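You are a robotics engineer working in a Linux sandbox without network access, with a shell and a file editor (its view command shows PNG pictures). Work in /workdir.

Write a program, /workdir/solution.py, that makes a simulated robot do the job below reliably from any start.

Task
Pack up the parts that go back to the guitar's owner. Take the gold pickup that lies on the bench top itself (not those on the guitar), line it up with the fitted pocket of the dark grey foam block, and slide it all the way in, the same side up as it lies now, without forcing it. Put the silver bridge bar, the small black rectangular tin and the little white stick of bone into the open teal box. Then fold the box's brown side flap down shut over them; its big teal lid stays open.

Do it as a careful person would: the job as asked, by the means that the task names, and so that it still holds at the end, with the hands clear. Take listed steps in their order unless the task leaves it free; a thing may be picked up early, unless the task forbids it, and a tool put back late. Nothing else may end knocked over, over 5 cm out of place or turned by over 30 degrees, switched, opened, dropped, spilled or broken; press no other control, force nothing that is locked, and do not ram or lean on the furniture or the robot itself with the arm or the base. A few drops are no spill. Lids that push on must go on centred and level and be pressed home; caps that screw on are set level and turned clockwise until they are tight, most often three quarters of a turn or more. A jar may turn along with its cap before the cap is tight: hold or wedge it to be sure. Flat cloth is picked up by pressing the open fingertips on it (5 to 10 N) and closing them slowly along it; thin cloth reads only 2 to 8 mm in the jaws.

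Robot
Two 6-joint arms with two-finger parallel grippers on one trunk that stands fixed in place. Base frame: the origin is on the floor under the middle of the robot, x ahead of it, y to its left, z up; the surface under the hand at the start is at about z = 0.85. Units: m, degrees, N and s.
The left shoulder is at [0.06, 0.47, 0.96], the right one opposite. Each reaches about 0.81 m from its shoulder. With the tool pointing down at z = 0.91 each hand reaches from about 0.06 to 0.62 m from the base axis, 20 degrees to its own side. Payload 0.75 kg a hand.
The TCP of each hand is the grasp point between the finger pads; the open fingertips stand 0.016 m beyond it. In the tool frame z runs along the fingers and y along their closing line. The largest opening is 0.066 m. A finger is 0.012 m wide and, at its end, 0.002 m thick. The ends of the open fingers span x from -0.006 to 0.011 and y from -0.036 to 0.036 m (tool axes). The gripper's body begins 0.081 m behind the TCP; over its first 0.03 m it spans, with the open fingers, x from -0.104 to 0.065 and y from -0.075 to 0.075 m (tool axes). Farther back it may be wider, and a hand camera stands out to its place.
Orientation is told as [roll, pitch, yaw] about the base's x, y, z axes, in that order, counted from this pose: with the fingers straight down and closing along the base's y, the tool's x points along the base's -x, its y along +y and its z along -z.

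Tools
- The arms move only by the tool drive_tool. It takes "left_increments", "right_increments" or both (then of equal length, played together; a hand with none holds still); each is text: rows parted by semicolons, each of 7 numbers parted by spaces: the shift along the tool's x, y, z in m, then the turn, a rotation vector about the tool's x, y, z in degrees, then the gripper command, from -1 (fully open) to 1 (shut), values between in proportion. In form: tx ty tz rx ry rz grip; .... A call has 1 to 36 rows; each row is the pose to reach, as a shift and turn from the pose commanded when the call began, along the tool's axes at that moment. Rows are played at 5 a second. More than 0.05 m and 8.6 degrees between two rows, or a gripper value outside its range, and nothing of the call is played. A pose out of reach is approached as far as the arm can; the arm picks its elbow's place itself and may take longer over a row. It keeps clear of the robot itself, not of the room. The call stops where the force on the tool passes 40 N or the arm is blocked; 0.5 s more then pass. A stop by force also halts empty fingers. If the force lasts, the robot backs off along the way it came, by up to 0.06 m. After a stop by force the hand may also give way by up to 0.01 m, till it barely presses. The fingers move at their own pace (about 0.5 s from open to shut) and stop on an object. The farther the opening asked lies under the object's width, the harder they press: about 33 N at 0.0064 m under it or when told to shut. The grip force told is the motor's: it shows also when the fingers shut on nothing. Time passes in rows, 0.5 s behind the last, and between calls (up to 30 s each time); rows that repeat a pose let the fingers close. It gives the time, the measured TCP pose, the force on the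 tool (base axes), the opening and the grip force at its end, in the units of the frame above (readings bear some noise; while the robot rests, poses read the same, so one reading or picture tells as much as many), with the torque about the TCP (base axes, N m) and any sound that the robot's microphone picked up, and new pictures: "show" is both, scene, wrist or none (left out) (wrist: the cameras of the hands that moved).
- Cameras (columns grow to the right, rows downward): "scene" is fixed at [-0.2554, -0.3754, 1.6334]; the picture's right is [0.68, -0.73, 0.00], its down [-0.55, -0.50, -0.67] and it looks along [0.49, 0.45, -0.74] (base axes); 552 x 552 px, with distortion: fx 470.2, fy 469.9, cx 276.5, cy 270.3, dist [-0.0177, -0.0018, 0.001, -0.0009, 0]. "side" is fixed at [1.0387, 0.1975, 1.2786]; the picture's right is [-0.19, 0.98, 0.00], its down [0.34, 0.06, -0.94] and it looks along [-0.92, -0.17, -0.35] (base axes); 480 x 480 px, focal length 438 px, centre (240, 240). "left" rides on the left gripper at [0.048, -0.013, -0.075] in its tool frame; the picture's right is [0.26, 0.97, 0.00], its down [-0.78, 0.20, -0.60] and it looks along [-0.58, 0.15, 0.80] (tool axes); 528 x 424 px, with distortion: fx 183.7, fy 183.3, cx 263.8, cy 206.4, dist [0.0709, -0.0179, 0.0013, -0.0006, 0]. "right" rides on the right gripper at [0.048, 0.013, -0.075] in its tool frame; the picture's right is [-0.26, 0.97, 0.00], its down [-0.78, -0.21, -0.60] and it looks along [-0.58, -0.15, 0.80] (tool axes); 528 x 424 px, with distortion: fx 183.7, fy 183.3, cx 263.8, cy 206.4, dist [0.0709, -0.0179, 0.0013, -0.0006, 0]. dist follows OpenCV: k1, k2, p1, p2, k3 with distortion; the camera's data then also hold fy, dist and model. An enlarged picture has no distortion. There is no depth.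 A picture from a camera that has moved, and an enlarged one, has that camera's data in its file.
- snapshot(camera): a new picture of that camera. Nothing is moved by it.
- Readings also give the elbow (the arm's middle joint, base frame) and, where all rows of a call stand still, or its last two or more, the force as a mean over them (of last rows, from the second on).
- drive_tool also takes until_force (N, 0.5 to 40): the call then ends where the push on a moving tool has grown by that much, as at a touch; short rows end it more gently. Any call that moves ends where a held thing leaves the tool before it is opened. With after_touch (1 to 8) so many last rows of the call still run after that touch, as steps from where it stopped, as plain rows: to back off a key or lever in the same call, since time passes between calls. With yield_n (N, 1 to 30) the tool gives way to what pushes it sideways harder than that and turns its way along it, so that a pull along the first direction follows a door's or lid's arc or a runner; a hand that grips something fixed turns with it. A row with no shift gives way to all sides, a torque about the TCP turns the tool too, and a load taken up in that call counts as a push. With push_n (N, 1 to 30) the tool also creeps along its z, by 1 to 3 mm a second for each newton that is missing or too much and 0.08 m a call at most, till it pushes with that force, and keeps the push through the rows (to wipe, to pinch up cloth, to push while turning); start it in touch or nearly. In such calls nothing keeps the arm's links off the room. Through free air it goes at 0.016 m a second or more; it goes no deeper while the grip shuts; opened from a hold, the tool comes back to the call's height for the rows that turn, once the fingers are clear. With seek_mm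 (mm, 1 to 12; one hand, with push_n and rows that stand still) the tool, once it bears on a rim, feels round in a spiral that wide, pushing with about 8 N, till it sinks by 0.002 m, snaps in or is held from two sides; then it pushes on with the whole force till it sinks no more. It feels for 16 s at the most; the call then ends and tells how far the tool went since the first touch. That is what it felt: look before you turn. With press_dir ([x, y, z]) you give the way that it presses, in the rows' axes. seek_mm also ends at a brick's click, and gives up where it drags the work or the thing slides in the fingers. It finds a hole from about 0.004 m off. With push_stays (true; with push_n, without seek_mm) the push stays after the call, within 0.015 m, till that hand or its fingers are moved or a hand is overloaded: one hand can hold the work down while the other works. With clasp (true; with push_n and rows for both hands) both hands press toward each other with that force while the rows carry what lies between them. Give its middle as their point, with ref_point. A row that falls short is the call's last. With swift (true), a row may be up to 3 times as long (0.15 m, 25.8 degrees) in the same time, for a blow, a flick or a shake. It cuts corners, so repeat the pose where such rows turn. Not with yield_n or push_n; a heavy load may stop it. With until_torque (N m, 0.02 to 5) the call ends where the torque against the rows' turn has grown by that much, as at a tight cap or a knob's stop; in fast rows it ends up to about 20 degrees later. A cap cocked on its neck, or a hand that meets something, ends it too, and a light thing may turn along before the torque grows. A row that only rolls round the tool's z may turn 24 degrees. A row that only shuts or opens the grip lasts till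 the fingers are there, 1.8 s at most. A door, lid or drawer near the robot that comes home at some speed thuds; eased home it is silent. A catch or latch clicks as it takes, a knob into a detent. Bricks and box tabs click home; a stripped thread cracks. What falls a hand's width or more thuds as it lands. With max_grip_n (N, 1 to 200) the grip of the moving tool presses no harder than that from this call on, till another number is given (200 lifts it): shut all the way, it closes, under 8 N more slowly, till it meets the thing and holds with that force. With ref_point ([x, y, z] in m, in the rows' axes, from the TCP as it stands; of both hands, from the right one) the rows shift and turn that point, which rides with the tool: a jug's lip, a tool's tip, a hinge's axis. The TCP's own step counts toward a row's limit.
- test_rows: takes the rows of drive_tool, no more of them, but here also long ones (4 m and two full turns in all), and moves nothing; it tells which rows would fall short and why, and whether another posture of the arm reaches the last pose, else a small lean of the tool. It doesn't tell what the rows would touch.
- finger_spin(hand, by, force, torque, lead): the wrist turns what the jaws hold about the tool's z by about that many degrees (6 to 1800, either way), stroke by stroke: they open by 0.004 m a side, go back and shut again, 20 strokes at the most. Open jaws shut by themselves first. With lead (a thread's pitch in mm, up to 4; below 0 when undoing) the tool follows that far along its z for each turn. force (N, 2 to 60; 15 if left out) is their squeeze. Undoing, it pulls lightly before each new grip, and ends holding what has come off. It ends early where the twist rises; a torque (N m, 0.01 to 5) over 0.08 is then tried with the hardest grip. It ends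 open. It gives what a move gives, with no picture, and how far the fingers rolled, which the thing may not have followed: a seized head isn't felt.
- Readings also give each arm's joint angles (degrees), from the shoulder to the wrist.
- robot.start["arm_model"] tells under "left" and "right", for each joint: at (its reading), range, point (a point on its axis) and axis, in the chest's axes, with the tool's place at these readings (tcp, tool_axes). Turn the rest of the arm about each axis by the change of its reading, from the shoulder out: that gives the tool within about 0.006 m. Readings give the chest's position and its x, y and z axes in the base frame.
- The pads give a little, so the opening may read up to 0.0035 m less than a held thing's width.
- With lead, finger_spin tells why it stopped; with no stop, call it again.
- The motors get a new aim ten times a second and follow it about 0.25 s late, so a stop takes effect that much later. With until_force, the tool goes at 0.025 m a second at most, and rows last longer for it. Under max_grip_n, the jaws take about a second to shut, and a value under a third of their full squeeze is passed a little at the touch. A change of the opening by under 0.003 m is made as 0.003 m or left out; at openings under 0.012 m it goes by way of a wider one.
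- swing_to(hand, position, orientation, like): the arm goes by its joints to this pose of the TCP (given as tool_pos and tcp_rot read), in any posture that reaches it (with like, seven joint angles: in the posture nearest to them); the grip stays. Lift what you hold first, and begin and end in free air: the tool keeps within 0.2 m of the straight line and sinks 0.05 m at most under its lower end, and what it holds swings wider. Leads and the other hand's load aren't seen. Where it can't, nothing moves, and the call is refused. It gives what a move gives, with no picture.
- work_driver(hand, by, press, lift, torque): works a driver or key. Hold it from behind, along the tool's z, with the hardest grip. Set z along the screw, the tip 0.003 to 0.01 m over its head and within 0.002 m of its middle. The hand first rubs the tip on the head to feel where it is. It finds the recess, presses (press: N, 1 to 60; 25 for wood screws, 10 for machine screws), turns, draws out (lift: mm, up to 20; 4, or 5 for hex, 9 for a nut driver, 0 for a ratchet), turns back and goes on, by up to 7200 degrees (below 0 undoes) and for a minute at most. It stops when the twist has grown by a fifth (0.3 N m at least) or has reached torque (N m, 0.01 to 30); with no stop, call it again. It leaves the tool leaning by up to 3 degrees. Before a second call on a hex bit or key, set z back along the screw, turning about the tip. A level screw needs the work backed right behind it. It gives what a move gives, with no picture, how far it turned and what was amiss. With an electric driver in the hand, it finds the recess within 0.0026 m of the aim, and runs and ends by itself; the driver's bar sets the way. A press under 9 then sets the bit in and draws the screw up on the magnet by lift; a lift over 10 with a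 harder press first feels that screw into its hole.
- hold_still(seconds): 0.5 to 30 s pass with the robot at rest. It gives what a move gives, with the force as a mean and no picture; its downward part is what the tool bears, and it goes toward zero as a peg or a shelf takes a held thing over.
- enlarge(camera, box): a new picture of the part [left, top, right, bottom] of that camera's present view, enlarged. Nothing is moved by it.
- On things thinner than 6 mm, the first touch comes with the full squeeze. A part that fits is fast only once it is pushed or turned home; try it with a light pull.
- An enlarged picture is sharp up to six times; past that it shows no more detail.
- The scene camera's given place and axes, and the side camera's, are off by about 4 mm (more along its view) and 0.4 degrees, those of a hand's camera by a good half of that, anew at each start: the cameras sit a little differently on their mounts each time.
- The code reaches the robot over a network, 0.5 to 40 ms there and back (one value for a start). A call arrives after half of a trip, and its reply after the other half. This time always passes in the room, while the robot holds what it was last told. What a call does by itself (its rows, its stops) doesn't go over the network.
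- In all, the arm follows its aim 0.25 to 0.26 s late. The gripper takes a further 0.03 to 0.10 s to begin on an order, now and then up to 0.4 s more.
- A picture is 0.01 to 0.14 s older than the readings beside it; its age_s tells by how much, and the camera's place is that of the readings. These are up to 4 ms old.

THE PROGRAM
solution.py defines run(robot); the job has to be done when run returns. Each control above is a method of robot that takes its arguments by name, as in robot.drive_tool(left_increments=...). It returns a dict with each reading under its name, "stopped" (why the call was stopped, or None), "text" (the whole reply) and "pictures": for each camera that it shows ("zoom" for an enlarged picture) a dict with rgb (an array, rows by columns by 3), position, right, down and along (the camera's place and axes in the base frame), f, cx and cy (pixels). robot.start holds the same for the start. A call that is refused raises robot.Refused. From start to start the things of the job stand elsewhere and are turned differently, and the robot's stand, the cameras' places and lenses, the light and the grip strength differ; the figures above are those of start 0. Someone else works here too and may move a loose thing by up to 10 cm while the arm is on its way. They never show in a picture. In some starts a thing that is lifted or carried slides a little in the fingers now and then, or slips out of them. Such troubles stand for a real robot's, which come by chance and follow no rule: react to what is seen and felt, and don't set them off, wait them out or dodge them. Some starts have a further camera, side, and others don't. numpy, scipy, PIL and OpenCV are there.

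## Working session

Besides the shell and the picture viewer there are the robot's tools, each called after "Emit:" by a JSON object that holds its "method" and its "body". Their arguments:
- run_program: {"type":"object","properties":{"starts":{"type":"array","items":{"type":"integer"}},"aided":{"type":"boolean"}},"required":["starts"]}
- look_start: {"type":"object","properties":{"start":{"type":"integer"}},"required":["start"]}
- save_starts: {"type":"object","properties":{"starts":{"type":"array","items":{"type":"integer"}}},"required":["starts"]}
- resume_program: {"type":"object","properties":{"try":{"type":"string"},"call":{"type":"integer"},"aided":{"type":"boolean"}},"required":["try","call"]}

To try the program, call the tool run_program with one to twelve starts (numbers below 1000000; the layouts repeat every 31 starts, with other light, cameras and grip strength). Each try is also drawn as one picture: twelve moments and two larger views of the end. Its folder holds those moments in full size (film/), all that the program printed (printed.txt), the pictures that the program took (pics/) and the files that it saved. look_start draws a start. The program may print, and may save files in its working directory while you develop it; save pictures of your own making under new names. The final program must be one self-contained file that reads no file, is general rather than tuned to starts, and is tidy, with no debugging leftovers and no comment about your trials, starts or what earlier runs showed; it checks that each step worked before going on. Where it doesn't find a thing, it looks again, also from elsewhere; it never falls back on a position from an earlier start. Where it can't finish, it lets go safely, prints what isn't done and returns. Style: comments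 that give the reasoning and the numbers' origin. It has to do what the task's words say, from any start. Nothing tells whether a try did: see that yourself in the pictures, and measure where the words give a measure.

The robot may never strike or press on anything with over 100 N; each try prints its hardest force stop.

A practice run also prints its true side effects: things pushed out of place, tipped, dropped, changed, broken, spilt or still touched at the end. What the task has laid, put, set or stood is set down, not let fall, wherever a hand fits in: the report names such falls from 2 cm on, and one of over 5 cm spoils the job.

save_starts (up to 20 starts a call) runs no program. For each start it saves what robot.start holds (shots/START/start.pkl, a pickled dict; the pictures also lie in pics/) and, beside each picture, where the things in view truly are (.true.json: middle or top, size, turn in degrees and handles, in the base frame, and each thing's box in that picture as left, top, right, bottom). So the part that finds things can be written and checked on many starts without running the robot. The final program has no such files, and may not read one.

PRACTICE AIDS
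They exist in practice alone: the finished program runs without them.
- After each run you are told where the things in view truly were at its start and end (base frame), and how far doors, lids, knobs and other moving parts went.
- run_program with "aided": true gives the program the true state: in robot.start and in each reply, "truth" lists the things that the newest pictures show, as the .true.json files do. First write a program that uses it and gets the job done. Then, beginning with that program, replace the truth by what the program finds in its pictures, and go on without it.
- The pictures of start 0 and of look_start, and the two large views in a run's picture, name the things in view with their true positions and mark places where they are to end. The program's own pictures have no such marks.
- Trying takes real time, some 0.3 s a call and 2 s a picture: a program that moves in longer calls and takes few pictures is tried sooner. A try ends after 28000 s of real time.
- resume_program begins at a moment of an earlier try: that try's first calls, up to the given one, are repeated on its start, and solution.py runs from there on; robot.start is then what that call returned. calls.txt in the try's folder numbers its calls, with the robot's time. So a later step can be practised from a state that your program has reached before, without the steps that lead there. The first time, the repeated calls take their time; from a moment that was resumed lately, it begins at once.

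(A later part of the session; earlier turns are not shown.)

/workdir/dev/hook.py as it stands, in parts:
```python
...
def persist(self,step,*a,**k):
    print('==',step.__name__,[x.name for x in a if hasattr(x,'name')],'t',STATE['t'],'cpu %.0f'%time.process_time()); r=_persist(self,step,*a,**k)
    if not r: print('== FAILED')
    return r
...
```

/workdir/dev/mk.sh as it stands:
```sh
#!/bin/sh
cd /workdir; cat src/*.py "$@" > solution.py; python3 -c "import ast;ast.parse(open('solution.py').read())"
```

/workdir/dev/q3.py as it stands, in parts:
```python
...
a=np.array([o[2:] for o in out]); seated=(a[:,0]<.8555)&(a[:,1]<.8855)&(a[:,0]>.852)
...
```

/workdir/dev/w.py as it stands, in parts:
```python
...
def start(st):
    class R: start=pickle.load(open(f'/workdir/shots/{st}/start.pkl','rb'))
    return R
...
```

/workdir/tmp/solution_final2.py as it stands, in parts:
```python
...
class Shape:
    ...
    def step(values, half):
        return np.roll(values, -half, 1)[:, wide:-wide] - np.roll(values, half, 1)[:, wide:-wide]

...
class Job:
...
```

View /workdir/runs/046_start164/film.png

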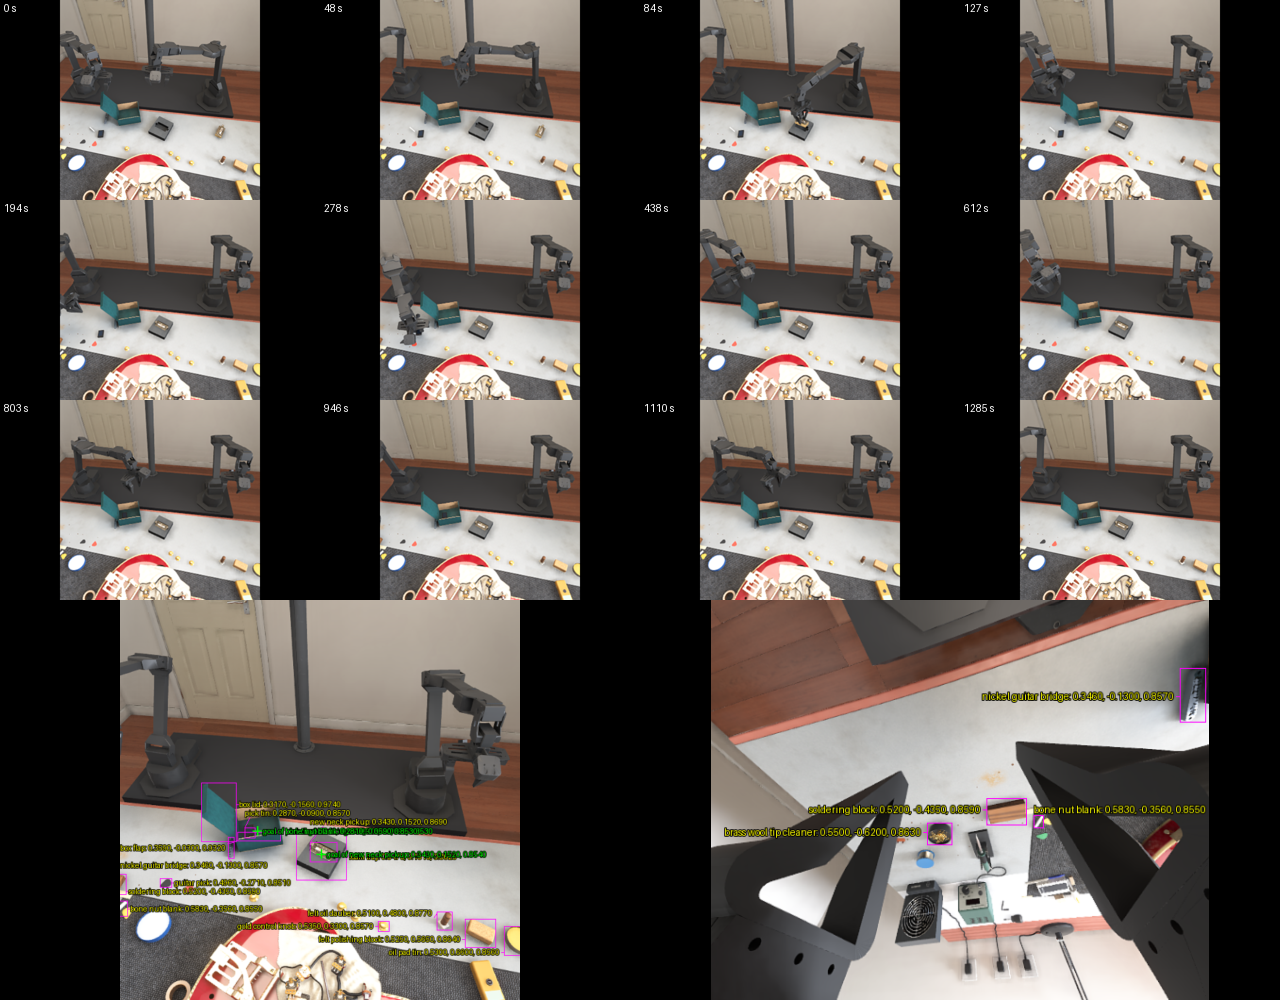

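```bash
cd /workdir && ls runs/046_start164 runs/046_start164/pics | head -30; grep -n "" runs/046_start164/calls.txt | sed -n 85,135p | cut -c1-150; cat src/f_plan.py
```

```text
runs/046_start164:
calls.txt
film
film.png
pics
printed.txt
solution.py

runs/046_start164/pics:
000_left.json
000_left.png
000_right.json
000_right.png
000_scene.json
000_scene.png
000_side.json
000_side.png
002_zoom.json
002_zoom.png
005_zoom.json
005_zoom.png
006_zoom.json
006_zoom.png
007_zoom.json
007_zoom.png
009_zoom.json
009_zoom.png
010_zoom.json
010_zoom.png
012_zoom.json
85:85 169.7 s drive_tool
86:86 169.7 s enlarge
87:87 173.4 s drive_tool
88:88 173.4 s enlarge
89:89 175.9 s drive_tool
90:90 178.1 s drive_tool
91:91 178.1 s enlarge
92:92 181.2 s drive_tool
93:93 181.2 s enlarge
94:94 182.8 s drive_tool
95:95 184.5 s drive_tool
96:96 185.8 s drive_tool
97:97 187.0 s drive_tool
98:98 188.9 s drive_tool
99:99 193.9 s drive_tool
100:100 194.8 s drive_tool
101:101 195.9 s drive_tool
102:102 197.3 s drive_tool
103:103 197.3 s enlarge
104:104 201.6 s drive_tool
105:105 201.6 s enlarge
106:106 206.7 s drive_tool
107:107 206.7 s enlarge
108:108 216.1 s drive_tool
109:109 216.1 s enlarge
110:110 220.7 s drive_tool
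111:111 220.7 s enlarge
112:112 226.3 s drive_tool
113:113 226.3 s enlarge
114:114 230.4 s drive_tool
115:115 230.5 s enlarge
116:116 234.3 s drive_tool
117:117 234.3 s enlarge
118:118 239.6 s drive_tool
119:119 239.6 s enlarge
120:120 243.2 s drive_tool
121:121 243.2 s enlarge
122:122 247.7 s drive_tool
123:123 247.8 s enlarge
124:124 251.2 s drive_tool
125:125 251.2 s enlarge
126:126 254.4 s drive_tool
127:127 254.4 s enlarge
128:128 257.6 s drive_tool
129:129 257.6 s enlarge
130:130 258.8 s drive_tool
131:131 263.5 s drive_tool
132:132 263.5 s enlarge
133:133 265.8 s drive_tool
134:134 265.8 s enlarge
135:135 267.4 s drive_tool


# ----------------------------------------------------------------------------
# Choosing how to take, seat, set down and fold. Each plan weighs many tool
# paths and gives back the one that leans least and has room and reach.
# ----------------------------------------------------------------------------

FINGER_ROOM = 12 * MM  # the fingers open this much wider than the thing
RELEASE = 7 * MM  # and this much to let go of it
LIFT = 38 * MM  # a first lift, which keeps a part below the overhang of lid and flap
# Where each part is to lie in the box (x, y, yaw; x toward the wall farthest from the arm).
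# Apart, they leave room for the fingers.
SLOTS = {"bridge": (0.05, 0, np.pi / 2), "tin": (-0.008, -0.032, 0), "bone": (-0.008, 0.016, 0)}
HOVER = np.array([75, 50, 25, 12, 0]) * MM  # heights of an approach, along the tool


def plan_grasp(hand, thing, onward=None):
    """Returns the tool pose in the thing's frame and the width between the fingers.

    onward(hold) adds the cost of what is to be done with the thing, held that way.
    """
    length, width, top = thing.size
    if thing.small:
        along, spin, pitch, roll, spine = grid(np.arange(-3, 4) * length / 8, (0, 180, 90, 270),
                                               np.arange(-48, 49, 12), np.arange(-30, 31, 10), [False])
        height, highest = 1.5 * MM, 0.75 * top
    else:
        # The fingers cannot enter the pocket, so they leave the pickup's lowest 9 mm free.
        # Where the foam shields its flanks, the spine on its back can still be pinched.
        along, spin, pitch, roll, spine = grid([0], (0, 180), np.arange(-30, 31, 10), [0], (False, True))
        height, highest = np.where(spine, 21, 9) * MM, 23.5 * MM
    endwise = spin % 180 == 90
    widths = np.select([endwise, spine], [length, SPINE_WIDTH * MM], width)
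    pitch, roll = pitch * DEG, roll * DEG
    height = height + 6 * MM * np.abs(np.sin(pitch)) + (widths / 2 + 2 * MM) * np.abs(np.sin(roll))
    grasps = (shift(along, 0, height) @ turn("z", spin * DEG) @ turn("y", pitch) @ turn("x", roll)
              @ DOWN @ inverse(TIP))
    costs = np.abs(pitch) + 3 * np.abs(roll) + 2.5 * np.abs(along) / length + 0.7 * endwise + 3 * spine
    costs[(widths + FINGER_ROOM > WIDE_OPEN) | (endwise & (along != 0)) | (height > highest)] = np.inf

    def extra_cost(index, q):
        soft = [hand.things[1]] if spine[index] else []  # beside the spine a fingertip may dent the foam
        cost = crowding(hand.clearance(q, widths[index] + FINGER_ROOM, ignore=[thing, *soft]))
        return cost + onward(inverse(grasps[index])) if onward and cost < np.inf else cost

    best, _ = hand.choose(thing.pose @ grasps[:, None] @ shift(z=-HOVER), costs, extra_cost,
                          f"take the {thing.name}")
    return grasps[best], widths[best]


def plan_pressing(hand, thing):
    """The tool pose that sets the shut fingertips on the thing's top."""
    leans = np.arange(-60, 61, 12) * DEG
    along, lean_x, lean_y, spin = grid((0, -0.3, 0.3), leans, leans, np.arange(0, 360, 30) * DEG)
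    presses = (thing.pose @ shift(along * thing.size[0], 0, thing.size[2])
               @ turn("x", lean_x) @ turn("y", lean_y) @ turn("z", spin) @ DOWN @ inverse(TIP))
    best, _ = hand.choose(presses[:, None] @ shift(z=-HOVER[1:]), np.hypot(lean_x, lean_y) + np.abs(along),
                          lambda _, q: crowding(hand.clearance(q, 0, ignore=[thing])), f"touch the {thing.name}")
    return presses[best]


def plan_dragging(hand, thing, press):
    """Tool poses from press on that slide a hemmed-in thing toward open bench."""
    way, far = grid(np.arange(0, 360, 20) * DEG, (0.025, 0.05))
    steps = far[:, None] * np.linspace(0, 1, 4)
    slides = shift(np.cos(way)[:, None] * steps, np.sin(way)[:, None] * steps)
    outlines = carry(slides @ thing.pose, thing.upright.points[::8])
    gaps = np.array([[hand.gap(points, 0, [thing], wary=False) for points in slide] for slide in outlines])
    # What counts is the room above where it ends, up to the height of the hand's body.
    columns = (slides[:, -1] @ thing.pose)[:, None, :3, 3] + np.outer((0.01, 0.05, 0.09, 0.13), (0, 0, 1))
    costs = -20 * np.array([min(hand.gap(column, 0, [thing], wary=False), 0.1) for column in columns])
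    near, far = thing.zone[0] + (0.03, 0)
    x = outlines[:, -1, :, 0]
    costs[(gaps[:, 1:].min(1) <= 0) | (x.min(1) < near) | (x.max(1) > far)] = np.inf
    best, _ = hand.choose(slides @ press, costs, lambda _, q: crowding(hand.clearance(q, 0, ignore=[thing])),
                          f"drag the {thing.name} out")
    return slides[best] @ press


def seating_poses(corner):
    """The pickup's way into the pocket, in the foam's frame; corner is a pair of signs.

    It has only 0.8 mm of play a side, less than the arm can aim. So it is tipped
    until one corner hangs 9 mm under its neighbours, that corner is dipped in short
    of the pocket's corner, and the pickup is levelled while it leans on those two
    walls, which square it up. The light block slides away from any push, so the
    push has to go on all the while, faster than the arm strays (up to 3 mm).
    """
    # Inward from the pocket's corner and above the rim (mm), share of the tilt.
    inward, above, tilt = np.array([(4.3, 22, 1), (4.3, 6, 1), (4.3, -6, 1), (-1.5, -6, 0.87), (-4.5, -6.5, 0.5),
                                    (-6, -7, 0), (-5.7, -7.5, 0)]).T
    sx, sy = corner
    return (shift(sx * (POCKET[0] / 2 - inward) * MM, sy * (POCKET[1] / 2 - inward) * MM, (FOAM_TOP + above) * MM)
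            @ turn("y", sx * tilt * 7.5 * DEG) @ turn("x", -sy * tilt * 14 * DEG)
            @ shift(-sx * PICKUP_BODY[0] / 2 * MM, -sy * PICKUP_BODY[1] / 2 * MM))


def plan_seating(hand, foam, hold):
    """Returns the pickup's poses in the foam's frame, and what they cost."""
    ways = np.array([seating_poses(corner) @ turn("z", spin)
                     for corner in zip(*grid((1, -1), (1, -1))) for spin in (0, np.pi)])
    paths = foam.pose @ ways @ inverse(hold)

    def extra_cost(_, q):
        return crowding(hand.clearance(q, PICKUP_BODY[1] * MM + FINGER_ROOM, ignore=[foam]))

    best, q = hand.choose(paths, 0.3 * np.arccos(-paths[:, 0, 2, 2]), extra_cost, "seat the pickup")
    return ways[best], extra_cost(best, q)


def plan_placing(hand, box):
    """Tool poses in the box's frame that lower the load to the floor, as near its slot as may be.

    The fingers widen upward, so near a wall the hand has to lean away from it.
    """
    far = np.round(yaw_of(inverse(box.pose) @ hand.heading(box.pose[:3, 3])) / (90 * DEG)) * 90 * DEG
    slot = turn("z", far) @ flat(*SLOTS[hand.load.name])
    places, leans = np.arange(-44, 45, 8) * MM, np.arange(-24, 25, 8) * DEG
    x, y, yaw, lean_x, lean_y = grid(places, places, np.arange(0, 360, 30) * DEG, leans, leans)
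    parts = shift(x, y) @ turn("x", lean_x) @ turn("y", lean_y) @ turn("z", yaw)
    corners = carry(parts, np.transpose(grid((-0.5, 0.5), (-0.5, 0.5), [0])) * hand.load.size)
    tools = parts @ inverse(hand.hold)
    tips = carry(tools, finger_balls(hand.width + RELEASE)[:8, :3])
    drop = -np.minimum(corners[..., 2].min(1), tips[..., 2].min(1) - MM)  # of its middle, once let go
    askew = hand.load.size[0] / 2 * np.abs(np.sin(yaw - yaw_of(slot)))  # how far its ends stray
    costs = 20 * (np.hypot(x - slot[0, 3], y - slot[1, 3]) + askew) + 25 * drop + 0.3 * np.hypot(lean_x, lean_y)
    # The load stays 5 mm from the walls, and the fingers cross the rim well inside it.
    fits = ((np.abs(corners[..., :2]).max((1, 2)) < 57 * MM) & (drop < 12 * MM)
            & (np.abs((tools @ shift(z=-0.04))[:, :2, 3]).max(1) < 36 * MM))
    paths = shift(z=np.array([72, 50, 32, 16, BOX_FLOOR]) * MM + drop[fits, None]) @ tools[fits, None]
    packed = [thing for thing in hand.things if thing.small]

    def extra_cost(_, q):  # at worst a fingertip may brush a part that lies in the box already
        if hand.clearance(q, hand.width + RELEASE, ignore=packed) <= 0:
            return np.inf
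        return min(crowding(hand.clearance(q, hand.width + RELEASE)), 2)

    best, _ = hand.choose(box.pose @ paths, costs[fits], extra_cost, f"set the {hand.load.name} down")
    return paths[best]


def fingertip_arc(start):
    """The shut fingertips' way from behind the flap to its closed place: x, z from the hinge.

    Up to upright the flap's edge rides on the side of the fingers, which rise a
    little faster than it does, so that they lift it and do not shove the light
    box. From there the tips press on its back, 48 mm from the hinge, and they aim
    8 mm past shut, which presses the flap home with about 8 N.
    """
    angle = np.linspace(start, 0, 13)
    raised = np.clip((angle - 90 * DEG) / (36 * DEG), 0, 1)
    radius = np.interp(angle, [80 * DEG, 90 * DEG], [48, 61.7])
    drop = np.interp(angle, [80 * DEG, 90 * DEG], [0, 12]) + 6 * raised
    arc = np.c_[radius * np.cos(angle) - 9 * np.sin(angle), radius * np.sin(angle) - drop]
    behind = arc[0] + (-10 * np.sin(start), 8 * max(np.cos(start), 0))
    return np.vstack([behind + (0, 35), behind + (0, 12), behind, arc, arc[-1] - (0, 8)])


def plan_folding(hands, box, start):
    """Which hand is to fold the flap down from the angle start, and its tool poses in the box's frame."""
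    y, spin, out, side = grid((-20, -35, 0), np.arange(0, 360, 30) * DEG, np.arange(0, 41, 10) * DEG,
                              np.arange(-20, 21, 10) * DEG)
    x, z = (fingertip_arc(start) + FLAP_HINGE[[0, 2], 3]).T
    solids, seen_by, plans = box.solids, box.seen_by, []
    for hand, change in zip(hands, (0, 0.3)):  # changing hands has to be worth it
        heading = turn("z", -yaw_of(box.pose)) @ hand.heading(box.pose[:3, 3])
        turns = heading @ turn("y", -out) @ turn("x", side) @ heading.T @ turn("z", spin) @ DOWN
        paths = shift(x * MM, y[:, None] * MM, z * MM) @ turns[:, None] @ inverse(TIP)
        # The fingers' backs slope, and so does a hand that leans over the flap: both would bear down on it.
        costs = (np.hypot(out, side) + 0.4 * np.abs(np.sin(spin)) + 3 * np.maximum(-turns[:, 0, 2], 0)
                 + 0.004 * np.abs(y + 20))
        box.solids, box.seen_by = solids[:-1], hand  # the flap itself is to be touched
        try:
            best, q = hand.choose(box.pose @ paths, costs, lambda _, q: crowding(hand.clearance(q, 0)), "fold")
            plans.append((change + costs[best] + crowding(hand.clearance(q, 0)), hand, paths[best]))
        except Trouble:
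            continue
        finally:
            box.solids, box.seen_by = solids, seen_by
    if not plans:
        raise Trouble("neither hand has room to fold the flap")
    return min(plans, key=lambda plan: plan[0])[1:]
```

```bash
cd /workdir && cat > dev/short.py <<'E'


TRIES=5
Job.persist=lambda self,step,*a,tries=5:persist(self,step,*a,tries=min(tries,7 if step.__name__=='pack' and a[0].name=='tin' else 3))
E
dev/mk.sh dev/hook.py dev/short.py
```

```text
(no output)
```

Emit:
{"method": "run_program", "body": {"starts": [164,167,161], "aided": true}}

```text
start 164: the program ran to its end; ended at 357 s after 187 calls; force stops 0; side effects: none; picture: runs/047_start164/film.png
truly, at the start (base frame, m): new neck pickup middle [0.332, 0.492, 0.865], turned 155.0 degrees; foam tray pocket top [0.351, 0.154, 0.854], turned -115.0 degrees; nickel guitar bridge middle [0.32, -0.202, 0.857], turned -166.0 degrees; pickup box top [0.282, -0.062, 0.853], turned -160.0 degrees; pick tin middle [0.434, -0.188, 0.854], turned -166.0 degrees; bone nut blank middle [0.411, -0.253, 0.854], turned -121.0 degrees; box flap middle [0.359, -0.033, 0.932], turned to 126.0 degrees (shut 0.0, open 170.0); box lid middle [0.316, -0.158, 0.974], turned to 118.2 degrees (shut 0.0, open 175.0); pickup box middle [0.282, -0.062, 0.878], turned -160.0 degrees; pick tin lid middle [0.434, -0.187, 0.86], turned to -0.0 degrees (shut 0.0, open 120.0); foam tray middle [0.355, 0.153, 0.862], turned -115.0 degrees; guitar pick middle [0.496, -0.2, 0.851], turned -80.0 degrees; guitar pick middle [0.496, -0.271, 0.851], turned 40.0 degrees; gold control knob middle [0.502, -0.015, 0.857], turned -90.0 degrees; gold control knob middle [0.498, 0.222, 0.857],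 turned -90.0 degrees; alcohol pad dish middle [0.615, -0.24, 0.858], turned -90.0 degrees
truly, at the end (base frame, m): new neck pickup middle [0.348, 0.163, 0.869], turned 65.0 degrees; foam tray pocket top [0.348, 0.162, 0.854], turned -115.0 degrees; nickel guitar bridge middle [0.318, -0.034, 0.86], turned 111.0 degrees; pickup box top [0.282, -0.061, 0.853], turned -160.0 degrees; pick tin middle [0.289, -0.089, 0.857], turned 20.0 degrees; bone nut blank middle [0.268, -0.046, 0.857], turned -161.0 degrees; box flap middle [0.314, -0.048, 0.907], turned to -0.0 degrees (shut 0.0, open 170.0); felt oil dauber middle [0.51, 0.48, 0.877], turned -55.0 degrees; box lid middle [0.317, -0.157, 0.974], turned to 118.5 degrees (shut 0.0, open 175.0); soldering block middle [0.52, -0.435, 0.859], turned -90.0 degrees; felt polishing block middle [0.525, 0.565, 0.864], turned -114.0 degrees; brass wool tip cleaner middle [0.55, -0.62, 0.863], turned -90.0 degrees; oil pad tin middle [0.53, 0.66, 0.856], turned -90.0 degrees; guitar pick middle [0.496, -0.271, 0.851], turned 40.0 degrees; gold control knob middle [0.535, 0.33, 0.857], turned -90.0 degrees; foam tray middle [0.352, 0.161, 0.862], turned -115.0 degrees
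truly, parts that move: box flap turns from 0 (shut) to 170 (open) degrees: 126 at the start, -0 to 126.1 on the way, -0 at the end; box lid turns from 0 (shut) to 175 (open) degrees: 118.2 at the start, 118.2 to 118.5 on the way, 118.5 at the end; pick tin lid turns from 0 (shut) to 120 (open) degrees: -0 at the start, -0 to -0 on the way, -0 at the end; neck tone pot shaft turns from 0 (shut) to 300 (open) degrees: 95 at the start, 95 to 95 on the way, 95 at the end; bridge tone pot shaft turns from 0 (shut) to 300 (open) degrees: 205 at the start, 205 to 205 on the way, 205 at the end; meter key slides from 0 (shut) to 2 (open) mm: -0 at the start, -0 to -0 on the way, -0 at the end; vibrato arm turns from 0 (shut) to 130 (open) degrees: 0 at the start, 0 to 0 on the way, 0 at the end

start 167: the program ran to its end; ended at 398 s after 211 calls; force stops 3, the hardest at 40 N; side effects: none; picture: runs/047_start167/film.png
truly, at the start (base frame, m): new neck pickup middle [0.266, 0.209, 0.865], turned 17.0 degrees; foam tray pocket top [0.362, 0.076, 0.854], turned 25.0 degrees; nickel guitar bridge middle [0.273, -0.31, 0.857], turned -113.0 degrees; pickup box top [0.374, -0.117, 0.853], turned -166.0 degrees; pick tin middle [0.403, -0.288, 0.854], turned -137.0 degrees; bone nut blank middle [0.451, -0.456, 0.854], turned 148.0 degrees; box flap middle [0.454, -0.097, 0.932], turned to 126.0 degrees (shut 0.0, open 170.0); foam tray middle [0.36, 0.079, 0.862], turned 25.0 degrees; box lid middle [0.398, -0.217, 0.974], turned to 118.2 degrees (shut 0.0, open 175.0); pickup box middle [0.374, -0.117, 0.878], turned -166.0 degrees; gold control knob middle [0.498, 0.122, 0.857], turned -90.0 degrees; gold control knob middle [0.502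, -0.115, 0.857], turned -90.0 degrees; pick tin lid middle [0.403, -0.288, 0.86], turned to -0.0 degrees (shut 0.0, open 120.0); gold control knob middle [0.52, 0.16, 0.857], turned -90.0 degrees; gold control knob middle [0.535, 0.23, 0.857], turned -90.0 degrees; guitar pick middle [0.496, -0.3, 0.851], turned -80.0 degrees
truly, at the end (base frame, m): new neck pickup middle [0.366, 0.084, 0.869], turned 25.0 degrees; foam tray pocket top [0.366, 0.083, 0.854], turned 25.0 degrees; nickel guitar bridge middle [0.4, -0.108, 0.86], turned 105.0 degrees; pickup box top [0.373, -0.118, 0.853], turned -166.0 degrees; pick tin middle [0.37, -0.15, 0.857], turned -167.0 degrees; bone nut blank middle [0.363, -0.108, 0.857], turned 13.0 degrees; box flap middle [0.406, -0.109, 0.907], turned to -0.0 degrees (shut 0.0, open 170.0); box lid middle [0.398, -0.218, 0.974], turned to 118.5 degrees (shut 0.0, open 175.0); felt oil dauber middle [0.51, 0.38, 0.877], turned -55.0 degrees; felt polishing block middle [0.525, 0.465, 0.864], turned -114.0 degrees; soldering block middle [0.52, -0.535, 0.859], turned -90.0 degrees; guitar pick middle [0.496, -0.371, 0.851], turned 40.0 degrees; oil pad tin middle [0.53, 0.56, 0.856], turned -90.0 degrees; guitar pick middle [0.496, -0.3, 0.851], turned -80.0 degrees; gold guitar bridge middle [0.505, 0.695, 0.857], turned -76.0 degrees; guitar pick middle [0.592, -0.43, 0.853], turned 110.0 degrees
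truly, parts that move: box flap turns from 0 (shut) to 170 (open) degrees: 126 at the start, -0 to 126.1 on the way, -0 at the end; box lid turns from 0 (shut) to 175 (open) degrees: 118.2 at the start, 118.2 to 118.5 on the way, 118.5 at the end; pick tin lid turns from 0 (shut) to 120 (open) degrees: -0 at the start, -0 to -0 on the way, -0 at the end; neck tone pot shaft turns from 0 (shut) to 300 (open) degrees: 95 at the start, 95 to 95 on the way, 95 at the end; vibrato arm turns from 0 (shut) to 130 (open) degrees: 0 at the start, 0 to 0 on the way, 0 at the end; bridge tone pot shaft turns from 0 (shut) to 300 (open) degrees: 205 at the start, 205 to 205 on the way, 205 at the end

start 161: the program ran to its end; ended at 348 s after 192 calls; force stops 2, the hardest at 40 N; side effects: none; picture: runs/047_start161/film.png
truly, at the start (base frame, m): new neck pickup middle [0.443, 0.421, 0.865], turned -21.0 degrees; foam tray pocket top [0.393, 0.163, 0.854], turned -100.0 degrees; nickel guitar bridge middle [0.308, -0.183, 0.857], turned -168.0 degrees; pickup box top [0.443, -0.05, 0.853], turned -3.0 degrees; pick tin middle [0.46, -0.26, 0.854], turned 97.0 degrees; bone nut blank middle [0.517, -0.306, 0.854], turned -24.0 degrees; box flap middle [0.36, -0.047, 0.932], turned to 126.0 degrees (shut 0.0, open 170.0); box lid middle [0.448, 0.052, 0.974], turned to 118.2 degrees (shut 0.0, open 175.0); foam tray middle [0.397, 0.164, 0.862], turned -100.0 degrees; pickup box middle [0.443, -0.05, 0.878], turned -3.0 degrees; pick tin lid middle [0.461, -0.26, 0.86], turned to -0.0 degrees (shut 0.0, open 120.0); guitar pick middle [0.546, -0.2, 0.851], turned -80.0 degrees; guitar pick middle [0.546, -0.271, 0.851], turned 40.0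 degrees; gold control knob middle [0.552, -0.015, 0.857], turned -90.0 degrees; gold control knob middle [0.548, 0.222, 0.857], turned -90.0 degrees; gold control knob middle [0.57, 0.26, 0.857], turned -90.0 degrees
truly, at the end (base frame, m): new neck pickup middle [0.401, 0.167, 0.869], turned 81.0 degrees; foam tray pocket top [0.4, 0.167, 0.854], turned -99.0 degrees; nickel guitar bridge middle [0.45, -0.012, 0.86], turned -4.0 degrees; pickup box top [0.442, -0.049, 0.853], turned -3.0 degrees; pick tin middle [0.46, -0.061, 0.857], turned -93.0 degrees; bone nut blank middle [0.421, -0.062, 0.857], turned 86.0 degrees; box flap middle [0.407, -0.048, 0.907], turned to -0.0 degrees (shut 0.0, open 170.0); felt oil dauber middle [0.56, 0.48, 0.877], turned -55.0 degrees; felt polishing block middle [0.575, 0.565, 0.864], turned -114.0 degrees; soldering block middle [0.57, -0.435, 0.859], turned -90.0 degrees; foam tray middle [0.404, 0.168, 0.862], turned -99.0 degrees; oil pad tin middle [0.58, 0.66, 0.856], turned -90.0 degrees; brass wool tip cleaner middle [0.6, -0.62, 0.863], turned -90.0 degrees; gold control knob middle [0.585, 0.33, 0.857], turned -90.0 degrees
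truly, parts that move: box flap turns from 0 (shut) to 170 (open) degrees: 126 at the start, -0 to 126.1 on the way, -0 at the end; box lid turns from 0 (shut) to 175 (open) degrees: 118.2 at the start, 118.2 to 118.4 on the way, 118.4 at the end; pick tin lid turns from 0 (shut) to 120 (open) degrees: -0 at the start, -0 to -0 on the way, -0 at the end; neck tone pot shaft turns from 0 (shut) to 300 (open) degrees: 95 at the start, 95 to 95 on the way, 95 at the end; vibrato arm turns from 0 (shut) to 130 (open) degrees: 0 at the start, 0 to 0 on the way, 0 at the end
```

```bash
cd /workdir && cat > solution.py <<'E'
def run(robot):
    for cam in ("scene","side","right"):
        try: r=robot.snapshot(camera=cam)
        except Exception as e: continue
        print(cam,[(x['name'],x.get('centre') or x.get('top'),x.get('yaw')) for x in r.get('truth') or [] if x['name'] in('nickel guitar bridge','bone nut blank','pick tin')])
    print({k:v for k,v in robot.start.items() if k.startswith('right_') or k in('stopped','time')})
E
```

```text
(no output)
```

Emit:
{"method": "resume_program", "body": {"try": "046_start164", "call": 98, "aided": true}}

```text
start 164: the program ran to its end; ended at 189 s after 3 calls; force stops 0; side effects: bridge bar is still touched; picture: runs/048_start164/film.png
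truly, at the start (base frame, m): new neck pickup middle [0.332, 0.492, 0.865], turned 155.0 degrees; foam tray pocket top [0.351, 0.154, 0.854], turned -115.0 degrees; nickel guitar bridge middle [0.32, -0.202, 0.857], turned -166.0 degrees; pickup box top [0.282, -0.062, 0.853], turned -160.0 degrees; pick tin middle [0.434, -0.188, 0.854], turned -166.0 degrees; bone nut blank middle [0.411, -0.253, 0.854], turned -121.0 degrees; box flap middle [0.359, -0.033, 0.932], turned to 126.0 degrees (shut 0.0, open 170.0); box lid middle [0.316, -0.158, 0.974], turned to 118.2 degrees (shut 0.0, open 175.0); pickup box middle [0.282, -0.062, 0.878], turned -160.0 degrees; pick tin lid middle [0.434, -0.187, 0.86], turned to -0.0 degrees (shut 0.0, open 120.0); foam tray middle [0.355, 0.153, 0.862], turned -115.0 degrees; guitar pick middle [0.496, -0.2, 0.851], turned -80.0 degrees; guitar pick middle [0.496, -0.271, 0.851], turned 40.0 degrees; gold control knob middle [0.502, -0.015, 0.857], turned -90.0 degrees; gold control knob middle [0.498, 0.222, 0.857], turned -90.0 degrees; alcohol pad dish middle [0.615, -0.24, 0.858], turned -90.0 degrees
truly, at the end (base frame, m): new neck pickup middle [0.343, 0.152, 0.869], turned 66.0 degrees; foam tray pocket top [0.343, 0.152, 0.854], turned -114.0 degrees; nickel guitar bridge middle [0.324, -0.22, 0.884], turned -166.0 degrees; pickup box top [0.282, -0.062, 0.853], turned -160.0 degrees; pick tin middle [0.434, -0.188, 0.854], turned -166.0 degrees; bone nut blank middle [0.411, -0.253, 0.854], turned -121.0 degrees; box flap middle [0.359, -0.033, 0.932], turned to 126.0 degrees (shut 0.0, open 170.0); box lid middle [0.316, -0.158, 0.974], turned to 118.2 degrees (shut 0.0, open 175.0); pick tin lid middle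 [0.434, -0.187, 0.86], turned to -0.0 degrees (shut 0.0, open 120.0); guitar pick middle [0.496, -0.271, 0.851], turned 40.0 degrees; guitar pick middle [0.496, -0.2, 0.851], turned -80.0 degrees; pickup box middle [0.282, -0.062, 0.878], turned -160.0 degrees; gold control knob middle [0.502, -0.015, 0.857], turned -90.0 degrees; guitar pick middle [0.592, -0.329, 0.853], turned 110.0 degrees; soldering block middle [0.52, -0.435, 0.859], turned -90.0 degrees; alcohol pad dish middle [0.615, -0.24, 0.858], turned -90.0 degrees
truly, parts that move: box flap turns from 0 (shut) to 170 (open) degrees: 126 at the start, 126 to 126 on the way, 126 at the end; box lid turns from 0 (shut) to 175 (open) degrees: 118.2 at the start, 118.2 to 118.2 on the way, 118.2 at the end; pick tin lid turns from 0 (shut) to 120 (open) degrees: -0 at the start, -0 to -0 on the way, -0 at the end; neck tone pot shaft turns from 0 (shut) to 300 (open) degrees: 95 at the start, 95 to 95 on the way, 95 at the end; bridge tone pot shaft turns from 0 (shut) to 300 (open) degrees: 205 at the start, 205 to 205 on the way, 205 at the end; meter key slides from 0 (shut) to 2 (open) mm: -0 at the start, -0 to -0 on the way, -0 at the end
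scene [('nickel guitar bridge', [0.324, -0.22, 0.884], -166.0), ('pick tin', [0.434, -0.188, 0.854], -166.0), ('bone nut blank', [0.411, -0.253, 0.854], -121.0)]
side [('nickel guitar bridge', [0.324, -0.22, 0.884], -166.0), ('pick tin', [0.434, -0.188, 0.854], -166.0), ('bone nut blank', [0.411, -0.253, 0.854], -121.0)]
right [('nickel guitar bridge', [0.324, -0.22, 0.884], -166.0), ('pick tin', [0.434, -0.188, 0.854], -166.0), ('bone nut blank', [0.411, -0.253, 0.854], -121.0)]
{'stopped': None, 'time': 188.9, 'right_tool_pos': [0.334, -0.2272, 0.9074], 'right_tcp_rot': [32.7, 1.8, 10.0], 'right_contact_force': [0.1, 1.5, -10.5], 'right_ft_torque': [0.11, -0.27, -0.25], 'right_width': 0.0058, 'right_grasp_force': 30.7, 'right_joint angles': [24.8, 5.2, 0.0, 121.2, 40.9, 54.0, -9.6], 'right_elbow': [0.1389, -0.434, 1.253]}
```

Emit:
{"method": "resume_program", "body": {"try": "046_start164", "call": 99, "aided": true}}

```text
start 164: the program ran to its end; ended at 194 s after 3 calls; force stops 0; side effects: bridge bar was dropped, not set down; nickel guitar bridge was let fall 8 cm into its place; picture: runs/049_start164/film.png
truly, at the start (base frame, m): new neck pickup middle [0.332, 0.492, 0.865], turned 155.0 degrees; foam tray pocket top [0.351, 0.154, 0.854], turned -115.0 degrees; nickel guitar bridge middle [0.32, -0.202, 0.857], turned -166.0 degrees; pickup box top [0.282, -0.062, 0.853], turned -160.0 degrees; pick tin middle [0.434, -0.188, 0.854], turned -166.0 degrees; bone nut blank middle [0.411, -0.253, 0.854], turned -121.0 degrees; box flap middle [0.359, -0.033, 0.932], turned to 126.0 degrees (shut 0.0, open 170.0); box lid middle [0.316, -0.158, 0.974], turned to 118.2 degrees (shut 0.0, open 175.0); pickup box middle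 [0.282, -0.062, 0.878], turned -160.0 degrees; pick tin lid middle [0.434, -0.187, 0.86], turned to -0.0 degrees (shut 0.0, open 120.0); foam tray middle [0.355, 0.153, 0.862], turned -115.0 degrees; guitar pick middle [0.496, -0.2, 0.851], turned -80.0 degrees; guitar pick middle [0.496, -0.271, 0.851], turned 40.0 degrees; gold control knob middle [0.502, -0.015, 0.857], turned -90.0 degrees; gold control knob middle [0.498, 0.222, 0.857], turned -90.0 degrees; alcohol pad dish middle [0.615, -0.24, 0.858], turned -90.0 degrees
truly, at the end (base frame, m): new neck pickup middle [0.343, 0.152, 0.869], turned 66.0 degrees; foam tray pocket top [0.343, 0.152, 0.854], turned -114.0 degrees; nickel guitar bridge middle [0.346, -0.13, 0.857], turned -165.0 degrees; pickup box top [0.282, -0.062, 0.853], turned -160.0 degrees; pick tin middle [0.434, -0.188, 0.854], turned -166.0 degrees; bone nut blank middle [0.583, -0.356, 0.855], turned 156.0 degrees; box flap middle [0.359, -0.033, 0.932], turned to 126.0 degrees (shut 0.0, open 170.0); box lid middle [0.316, -0.158, 0.974], turned to 118.2 degrees (shut 0.0, open 175.0); pick tin lid middle [0.434, -0.187, 0.86], turned to -0.0 degrees (shut 0.0, open 120.0); guitar pick middle [0.496, -0.271, 0.851], turned 40.0 degrees; guitar pick middle [0.496, -0.2, 0.851], turned -80.0 degrees; soldering block middle [0.52, -0.435, 0.859], turned -90.0 degrees; guitar pick middle [0.592, -0.329, 0.853], turned 110.0 degrees; alcohol pad dish middle [0.615, -0.24, 0.858], turned -90.0 degrees; pickup box middle [0.282, -0.062, 0.878], turned -160.0 degrees; gold control knob middle [0.502, -0.015, 0.857], turned -90.0 degrees
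truly, parts that move: box flap turns from 0 (shut) to 170 (open) degrees: 126 at the start, 126 to 126 on the way, 126 at the end; box lid turns from 0 (shut) to 175 (open) degrees: 118.2 at the start, 118.2 to 118.2 on the way, 118.2 at the end; pick tin lid turns from 0 (shut) to 120 (open) degrees: -0 at the start, -0 to -0 on the way, -0 at the end
scene [('nickel guitar bridge', [0.346, -0.13, 0.857], -165.0), ('pick tin', [0.434, -0.188, 0.854], -166.0), ('bone nut blank', [0.583, -0.356, 0.855], 156.0)]
side [('nickel guitar bridge', [0.346, -0.13, 0.857], -165.0), ('pick tin', [0.434, -0.188, 0.854], -166.0), ('bone nut blank', [0.583, -0.356, 0.855], 156.0)]
right [('nickel guitar bridge', [0.346, -0.13, 0.857], -165.0), ('pick tin', [0.434, -0.188, 0.854], -166.0), ('bone nut blank', [0.583, -0.356, 0.855], 156.0)]
{'stopped': 'stopped in row 7 (right hand): the held thing left the tool; the commanded pose is now the measured one', 'time': 193.9, 'right_tool_pos': [0.3994, -0.2832, 1.0042], 'right_tcp_rot': [34.3, 1.1, 11.3], 'right_contact_force': [0.7, 0.7, 0.6], 'right_ft_torque': [-0.09, -0.09, -0.03], 'right_width': 0.0, 'right_grasp_force': 23.9, 'right_joint angles': [11.9, 4.8, 0.0, 101.6, 35.4, 77.1, -8.3], 'right_elbow': [0.1429, -0.452, 1.254]}
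```

```bash
cd /workdir && ls shots | tr '\n' ' '; cat dev/p1.py | head -40; grep -vE "calib|truth moved" runs/047_start167/printed.txt | cut -c1-120 | sed -n '/== pack/,$p' | head -70
```

```text
0 1 10 11 12 13 14 15 16 17 18 19 2 20 21 22 23 24 25 26 27 28 29 3 30 31 32 33 34 35 36 37 38 39 4 5 6 7 70 71 8 81 9 import pickle
LOG=[]
def run(robot):
    np.set_printoptions(suppress=True,linewidth=200,precision=2)
    A=Arm(robot,'left'); play=A.play
    def lp(c,**k):
        r=play(c,**k); LOG.append((r['time'],A.command.copy(),A.motors.copy(),r['left_contact_force'])); return r
    A.play=lp
    def rep(tag,G):
        q=A.joints_for(G); print(tag,'mm',(A.pose[:3,3]-G[:3,3])*1000,'dq',(A.q-q)/DEG,'lag',(A.command-A.motors)/DEG,'band',A.band/DEG)
    try:
        A.follow([A.joints_for(shift(z=.04)@A.pose)])
        A.follow([A.joints_for(flat(.3,.4,0,1.1)@DOWN)])
        for x,y,yaw in [(.3,.38,0),(.42,.25,-50),(.33,.22,40)]:
            G=flat(x,y,yaw*DEG,.96)@DOWN
            A.follow([A.joints_for(G)]); rep('long',G)
            for k in range(3): A.follow([A.joints_for(G)]); rep('settle',G)
            for k in range(10):
                G=shift(z=-.003)@G; A.follow([A.joints_for(G)]); rep('funnel',G)
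            for d in [(1,0),(0,1),(-2,0),(0,-2),(.5,.5)]:
                G=shift(d[0]*MM,d[1]*MM)@G
                for k in range(3): A.follow([A.joints_for(G)]); rep(str(d),G)
        # slow sweeps of each joint
        for j in range(6):
            c0=A.command.copy(); b=[.2,.9,.55,.25,.25,.25][j]; out=[]
            for a in np.r_[np.linspace(0,2.5,11)[1:],np.linspace(2.5,-2.5,21)[1:],0]:
                c=c0.copy(); c[j]+=a*b*DEG; A.play([c]); out.append((A.motors[j]-c0[j])/DEG)
            print('sweep',j,b*.25,np.array(out))
    finally: pickle.dump(LOG,open('log.pkl','wb'))
    print('.\n'*40)
== pack ['bridge'] t 165.9 cpu 29
  [40] t171 r spot bridge 0.97 d[0.1 0.8 0.5] err [ 6.2 -2.6  0.5] yaw -0.1
  [41] t179 r spot bridge 0.94 d[ 0.6 -1.1  0.2] err [ 6.8 -3.7  0.2] yaw 0.1
  [42] t181 r spot bridge 0.90 d[-0.5 -0.1  0.5] err [ 6.4 -3.8  0.5] yaw 0.0
  touch miss [-0.2 -0.1 -0.2] F [1.2, 1.6, 7.1]
  grip 11.1
  [43] t201 r spot box 0.68 d[ 0.5 -2.7  0.5] err [ 8.5 -7.2  0.5] yaw 0.9
  touch miss [-0.8 -0.7 -1. ] F [-0.4, -1.3, 4.9]
  [44] t215 r spot bridge 0.95 d[-0.8 -0.6  1.5] err [ 7.7 -4.9  4.5] yaw -0.5
== pack ['tin'] t 214.7 cpu 34
   STOPPED stopped in row 13 (right hand): the force on the tool passed its limit at 40 N (the readings are from after t
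  [45] t225 r spot tin 0.95 d[-0.3 -0.3  0.6] err [ 5.6 -3.8  0.6] yaw 0.2
  [46] t234 r spot tin 1.00 d[ 1.2 -0.   0.3] err [ 6.8 -3.9  0.3] yaw 0.2
  [47] t236 r spot tin 1.00 d[-0.5 -0.7  0.4] err [ 6.3 -4.6  0.4] yaw 0.1
  touch miss [ 0.1 -1.3 -0.8] F [-12.4, -6.2, 4.3]
  grip 30.4
   STOPPED stopped in row 6 (right hand): the held thing left the tool; the commanded pose is now the measured one
Trouble: the right arm was stopped (stopped in row 6 (right hand): the held thing left the tool; the commanded pose is n
  grip 0.0
  [48] t255 r spot tin 0.96 d[ 8.9 19.4  1.2] err [ 6.8 -3.5  1.2] yaw 0.2
  [49] t263 r spot tin 0.96 d[-1.6  0.1  0.6] err [ 5.2 -3.5  0.6] yaw 0.4
  [50] t265 r spot tin 0.96 d[ 0.2 -0.6  0.6] err [ 5.4 -4.1  0.6] yaw 0.4
  touch miss [ 0.   0.6 -0.4] F [3.3, -0.1, 7.6]
  grip 30.6
  [51] t280 r spot box 0.92 d[-0.5  1.   1.4] err [ 8.  -5.2  1.9] yaw -0.4
  touch miss [-0.4  0.9  0.2] F [2.3, 3.3, 6.5]
  [52] t290 r spot tin 0.99 d[0.4 0.2 0.1] err [ 7.8 -4.   3.1] yaw 0.6
  grip 0.0
  touch miss [-2.1 -1.4 -6. ] F [-1.6, -0.9, 16.6]
== pack ['bone'] t 309.6 cpu 42
  [53] t320 r spot bone 0.88 d[ 0.2 -0.7  0.5] err [ 5.7 -4.4  0.5] yaw 0.3
  [54] t323 r spot bone 0.97 d[0.3 0.8 1.4] err [ 6.  -3.7  1.4] yaw 0.3
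  [55] t325 r spot bone 0.92 d[-0.2 -0.5  0.9] err [ 5.8 -4.2  0.9] yaw 0.3
  touch miss [-0.5  0.6 -0.8] F [2.7, 0.0, 6.1]
  grip 4.2
  [56] t350 r spot box 0.73 d[ 1.6  1.5 -1.7] err [ 9.6 -4.7  0.2] yaw -0.9
  touch miss [-1.7 -0.6 -1.9] F [10.9, 10.5, 14.0]
  [57] t362 r spot bone 0.99 d[3.1 0.3 0.1] err [ 8.8 -4.2  3.1] yaw -0.1
== pack ['bridge'] t 361.8 cpu 50
  [58] t362 r spot bridge 0.99 d[0.6 0.5 1.8] err [ 8.2 -4.4  4.8] yaw -0.2
== pack ['tin'] t 361.8 cpu 50
  [59] t362 r spot tin 0.97 d[ 0.9  0.2 -1. ] err [ 8.8 -3.8  2. ] yaw 0.2
== pack ['bone'] t 361.8 cpu 50
  [60] t362 r spot bone 0.90 d[-0.8 -0.3  0.6] err [ 8.  -4.5  3.6] yaw -0.0
== fold_flap [] t 361.8 cpu 50
  [61] flap 125.5 126.1 box err [ 8.5 -4.6  0. ] yaw -0.4
  grip 0.0
  [62] t375 r spot box 1.00 d[-0.1  1.5  1.9] err [ 8.4 -3.1  1.9] yaw -0.4
   STOPPED stopped in row 5 (right hand): the force on the tool passed its limit at 40 N (the readings are from after th
   STOPPED stopped in row 4 (right hand): the force on the tool passed its limit at 40 N (the readings are from after th
  contact move miss [ 0.5  1.3 -9.1] F [7.7, 5.1, 12.3]
   truth box flap -0.0
  [63] flap -2.7 -0.0 box err [ 8.2 -3.9  0. ] yaw 0.3
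== park [] t 392.0 cpu 52
UNDONE [] {'pu': ([0.854, 0.884], 0), 'fz': 0.854, 'box flap': -0.0, 'box lid': 118.5, 'pick tin lid': -0.0} t 398.5
                                                                      
                                                                      
                                                                      
                                                                      
                                                                      
                                                                      
                                                                      
                                                                      
                                                                      
                                                                      
                                                                      
                                                                      
                                                                      
                                                                      
                                                                      
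```

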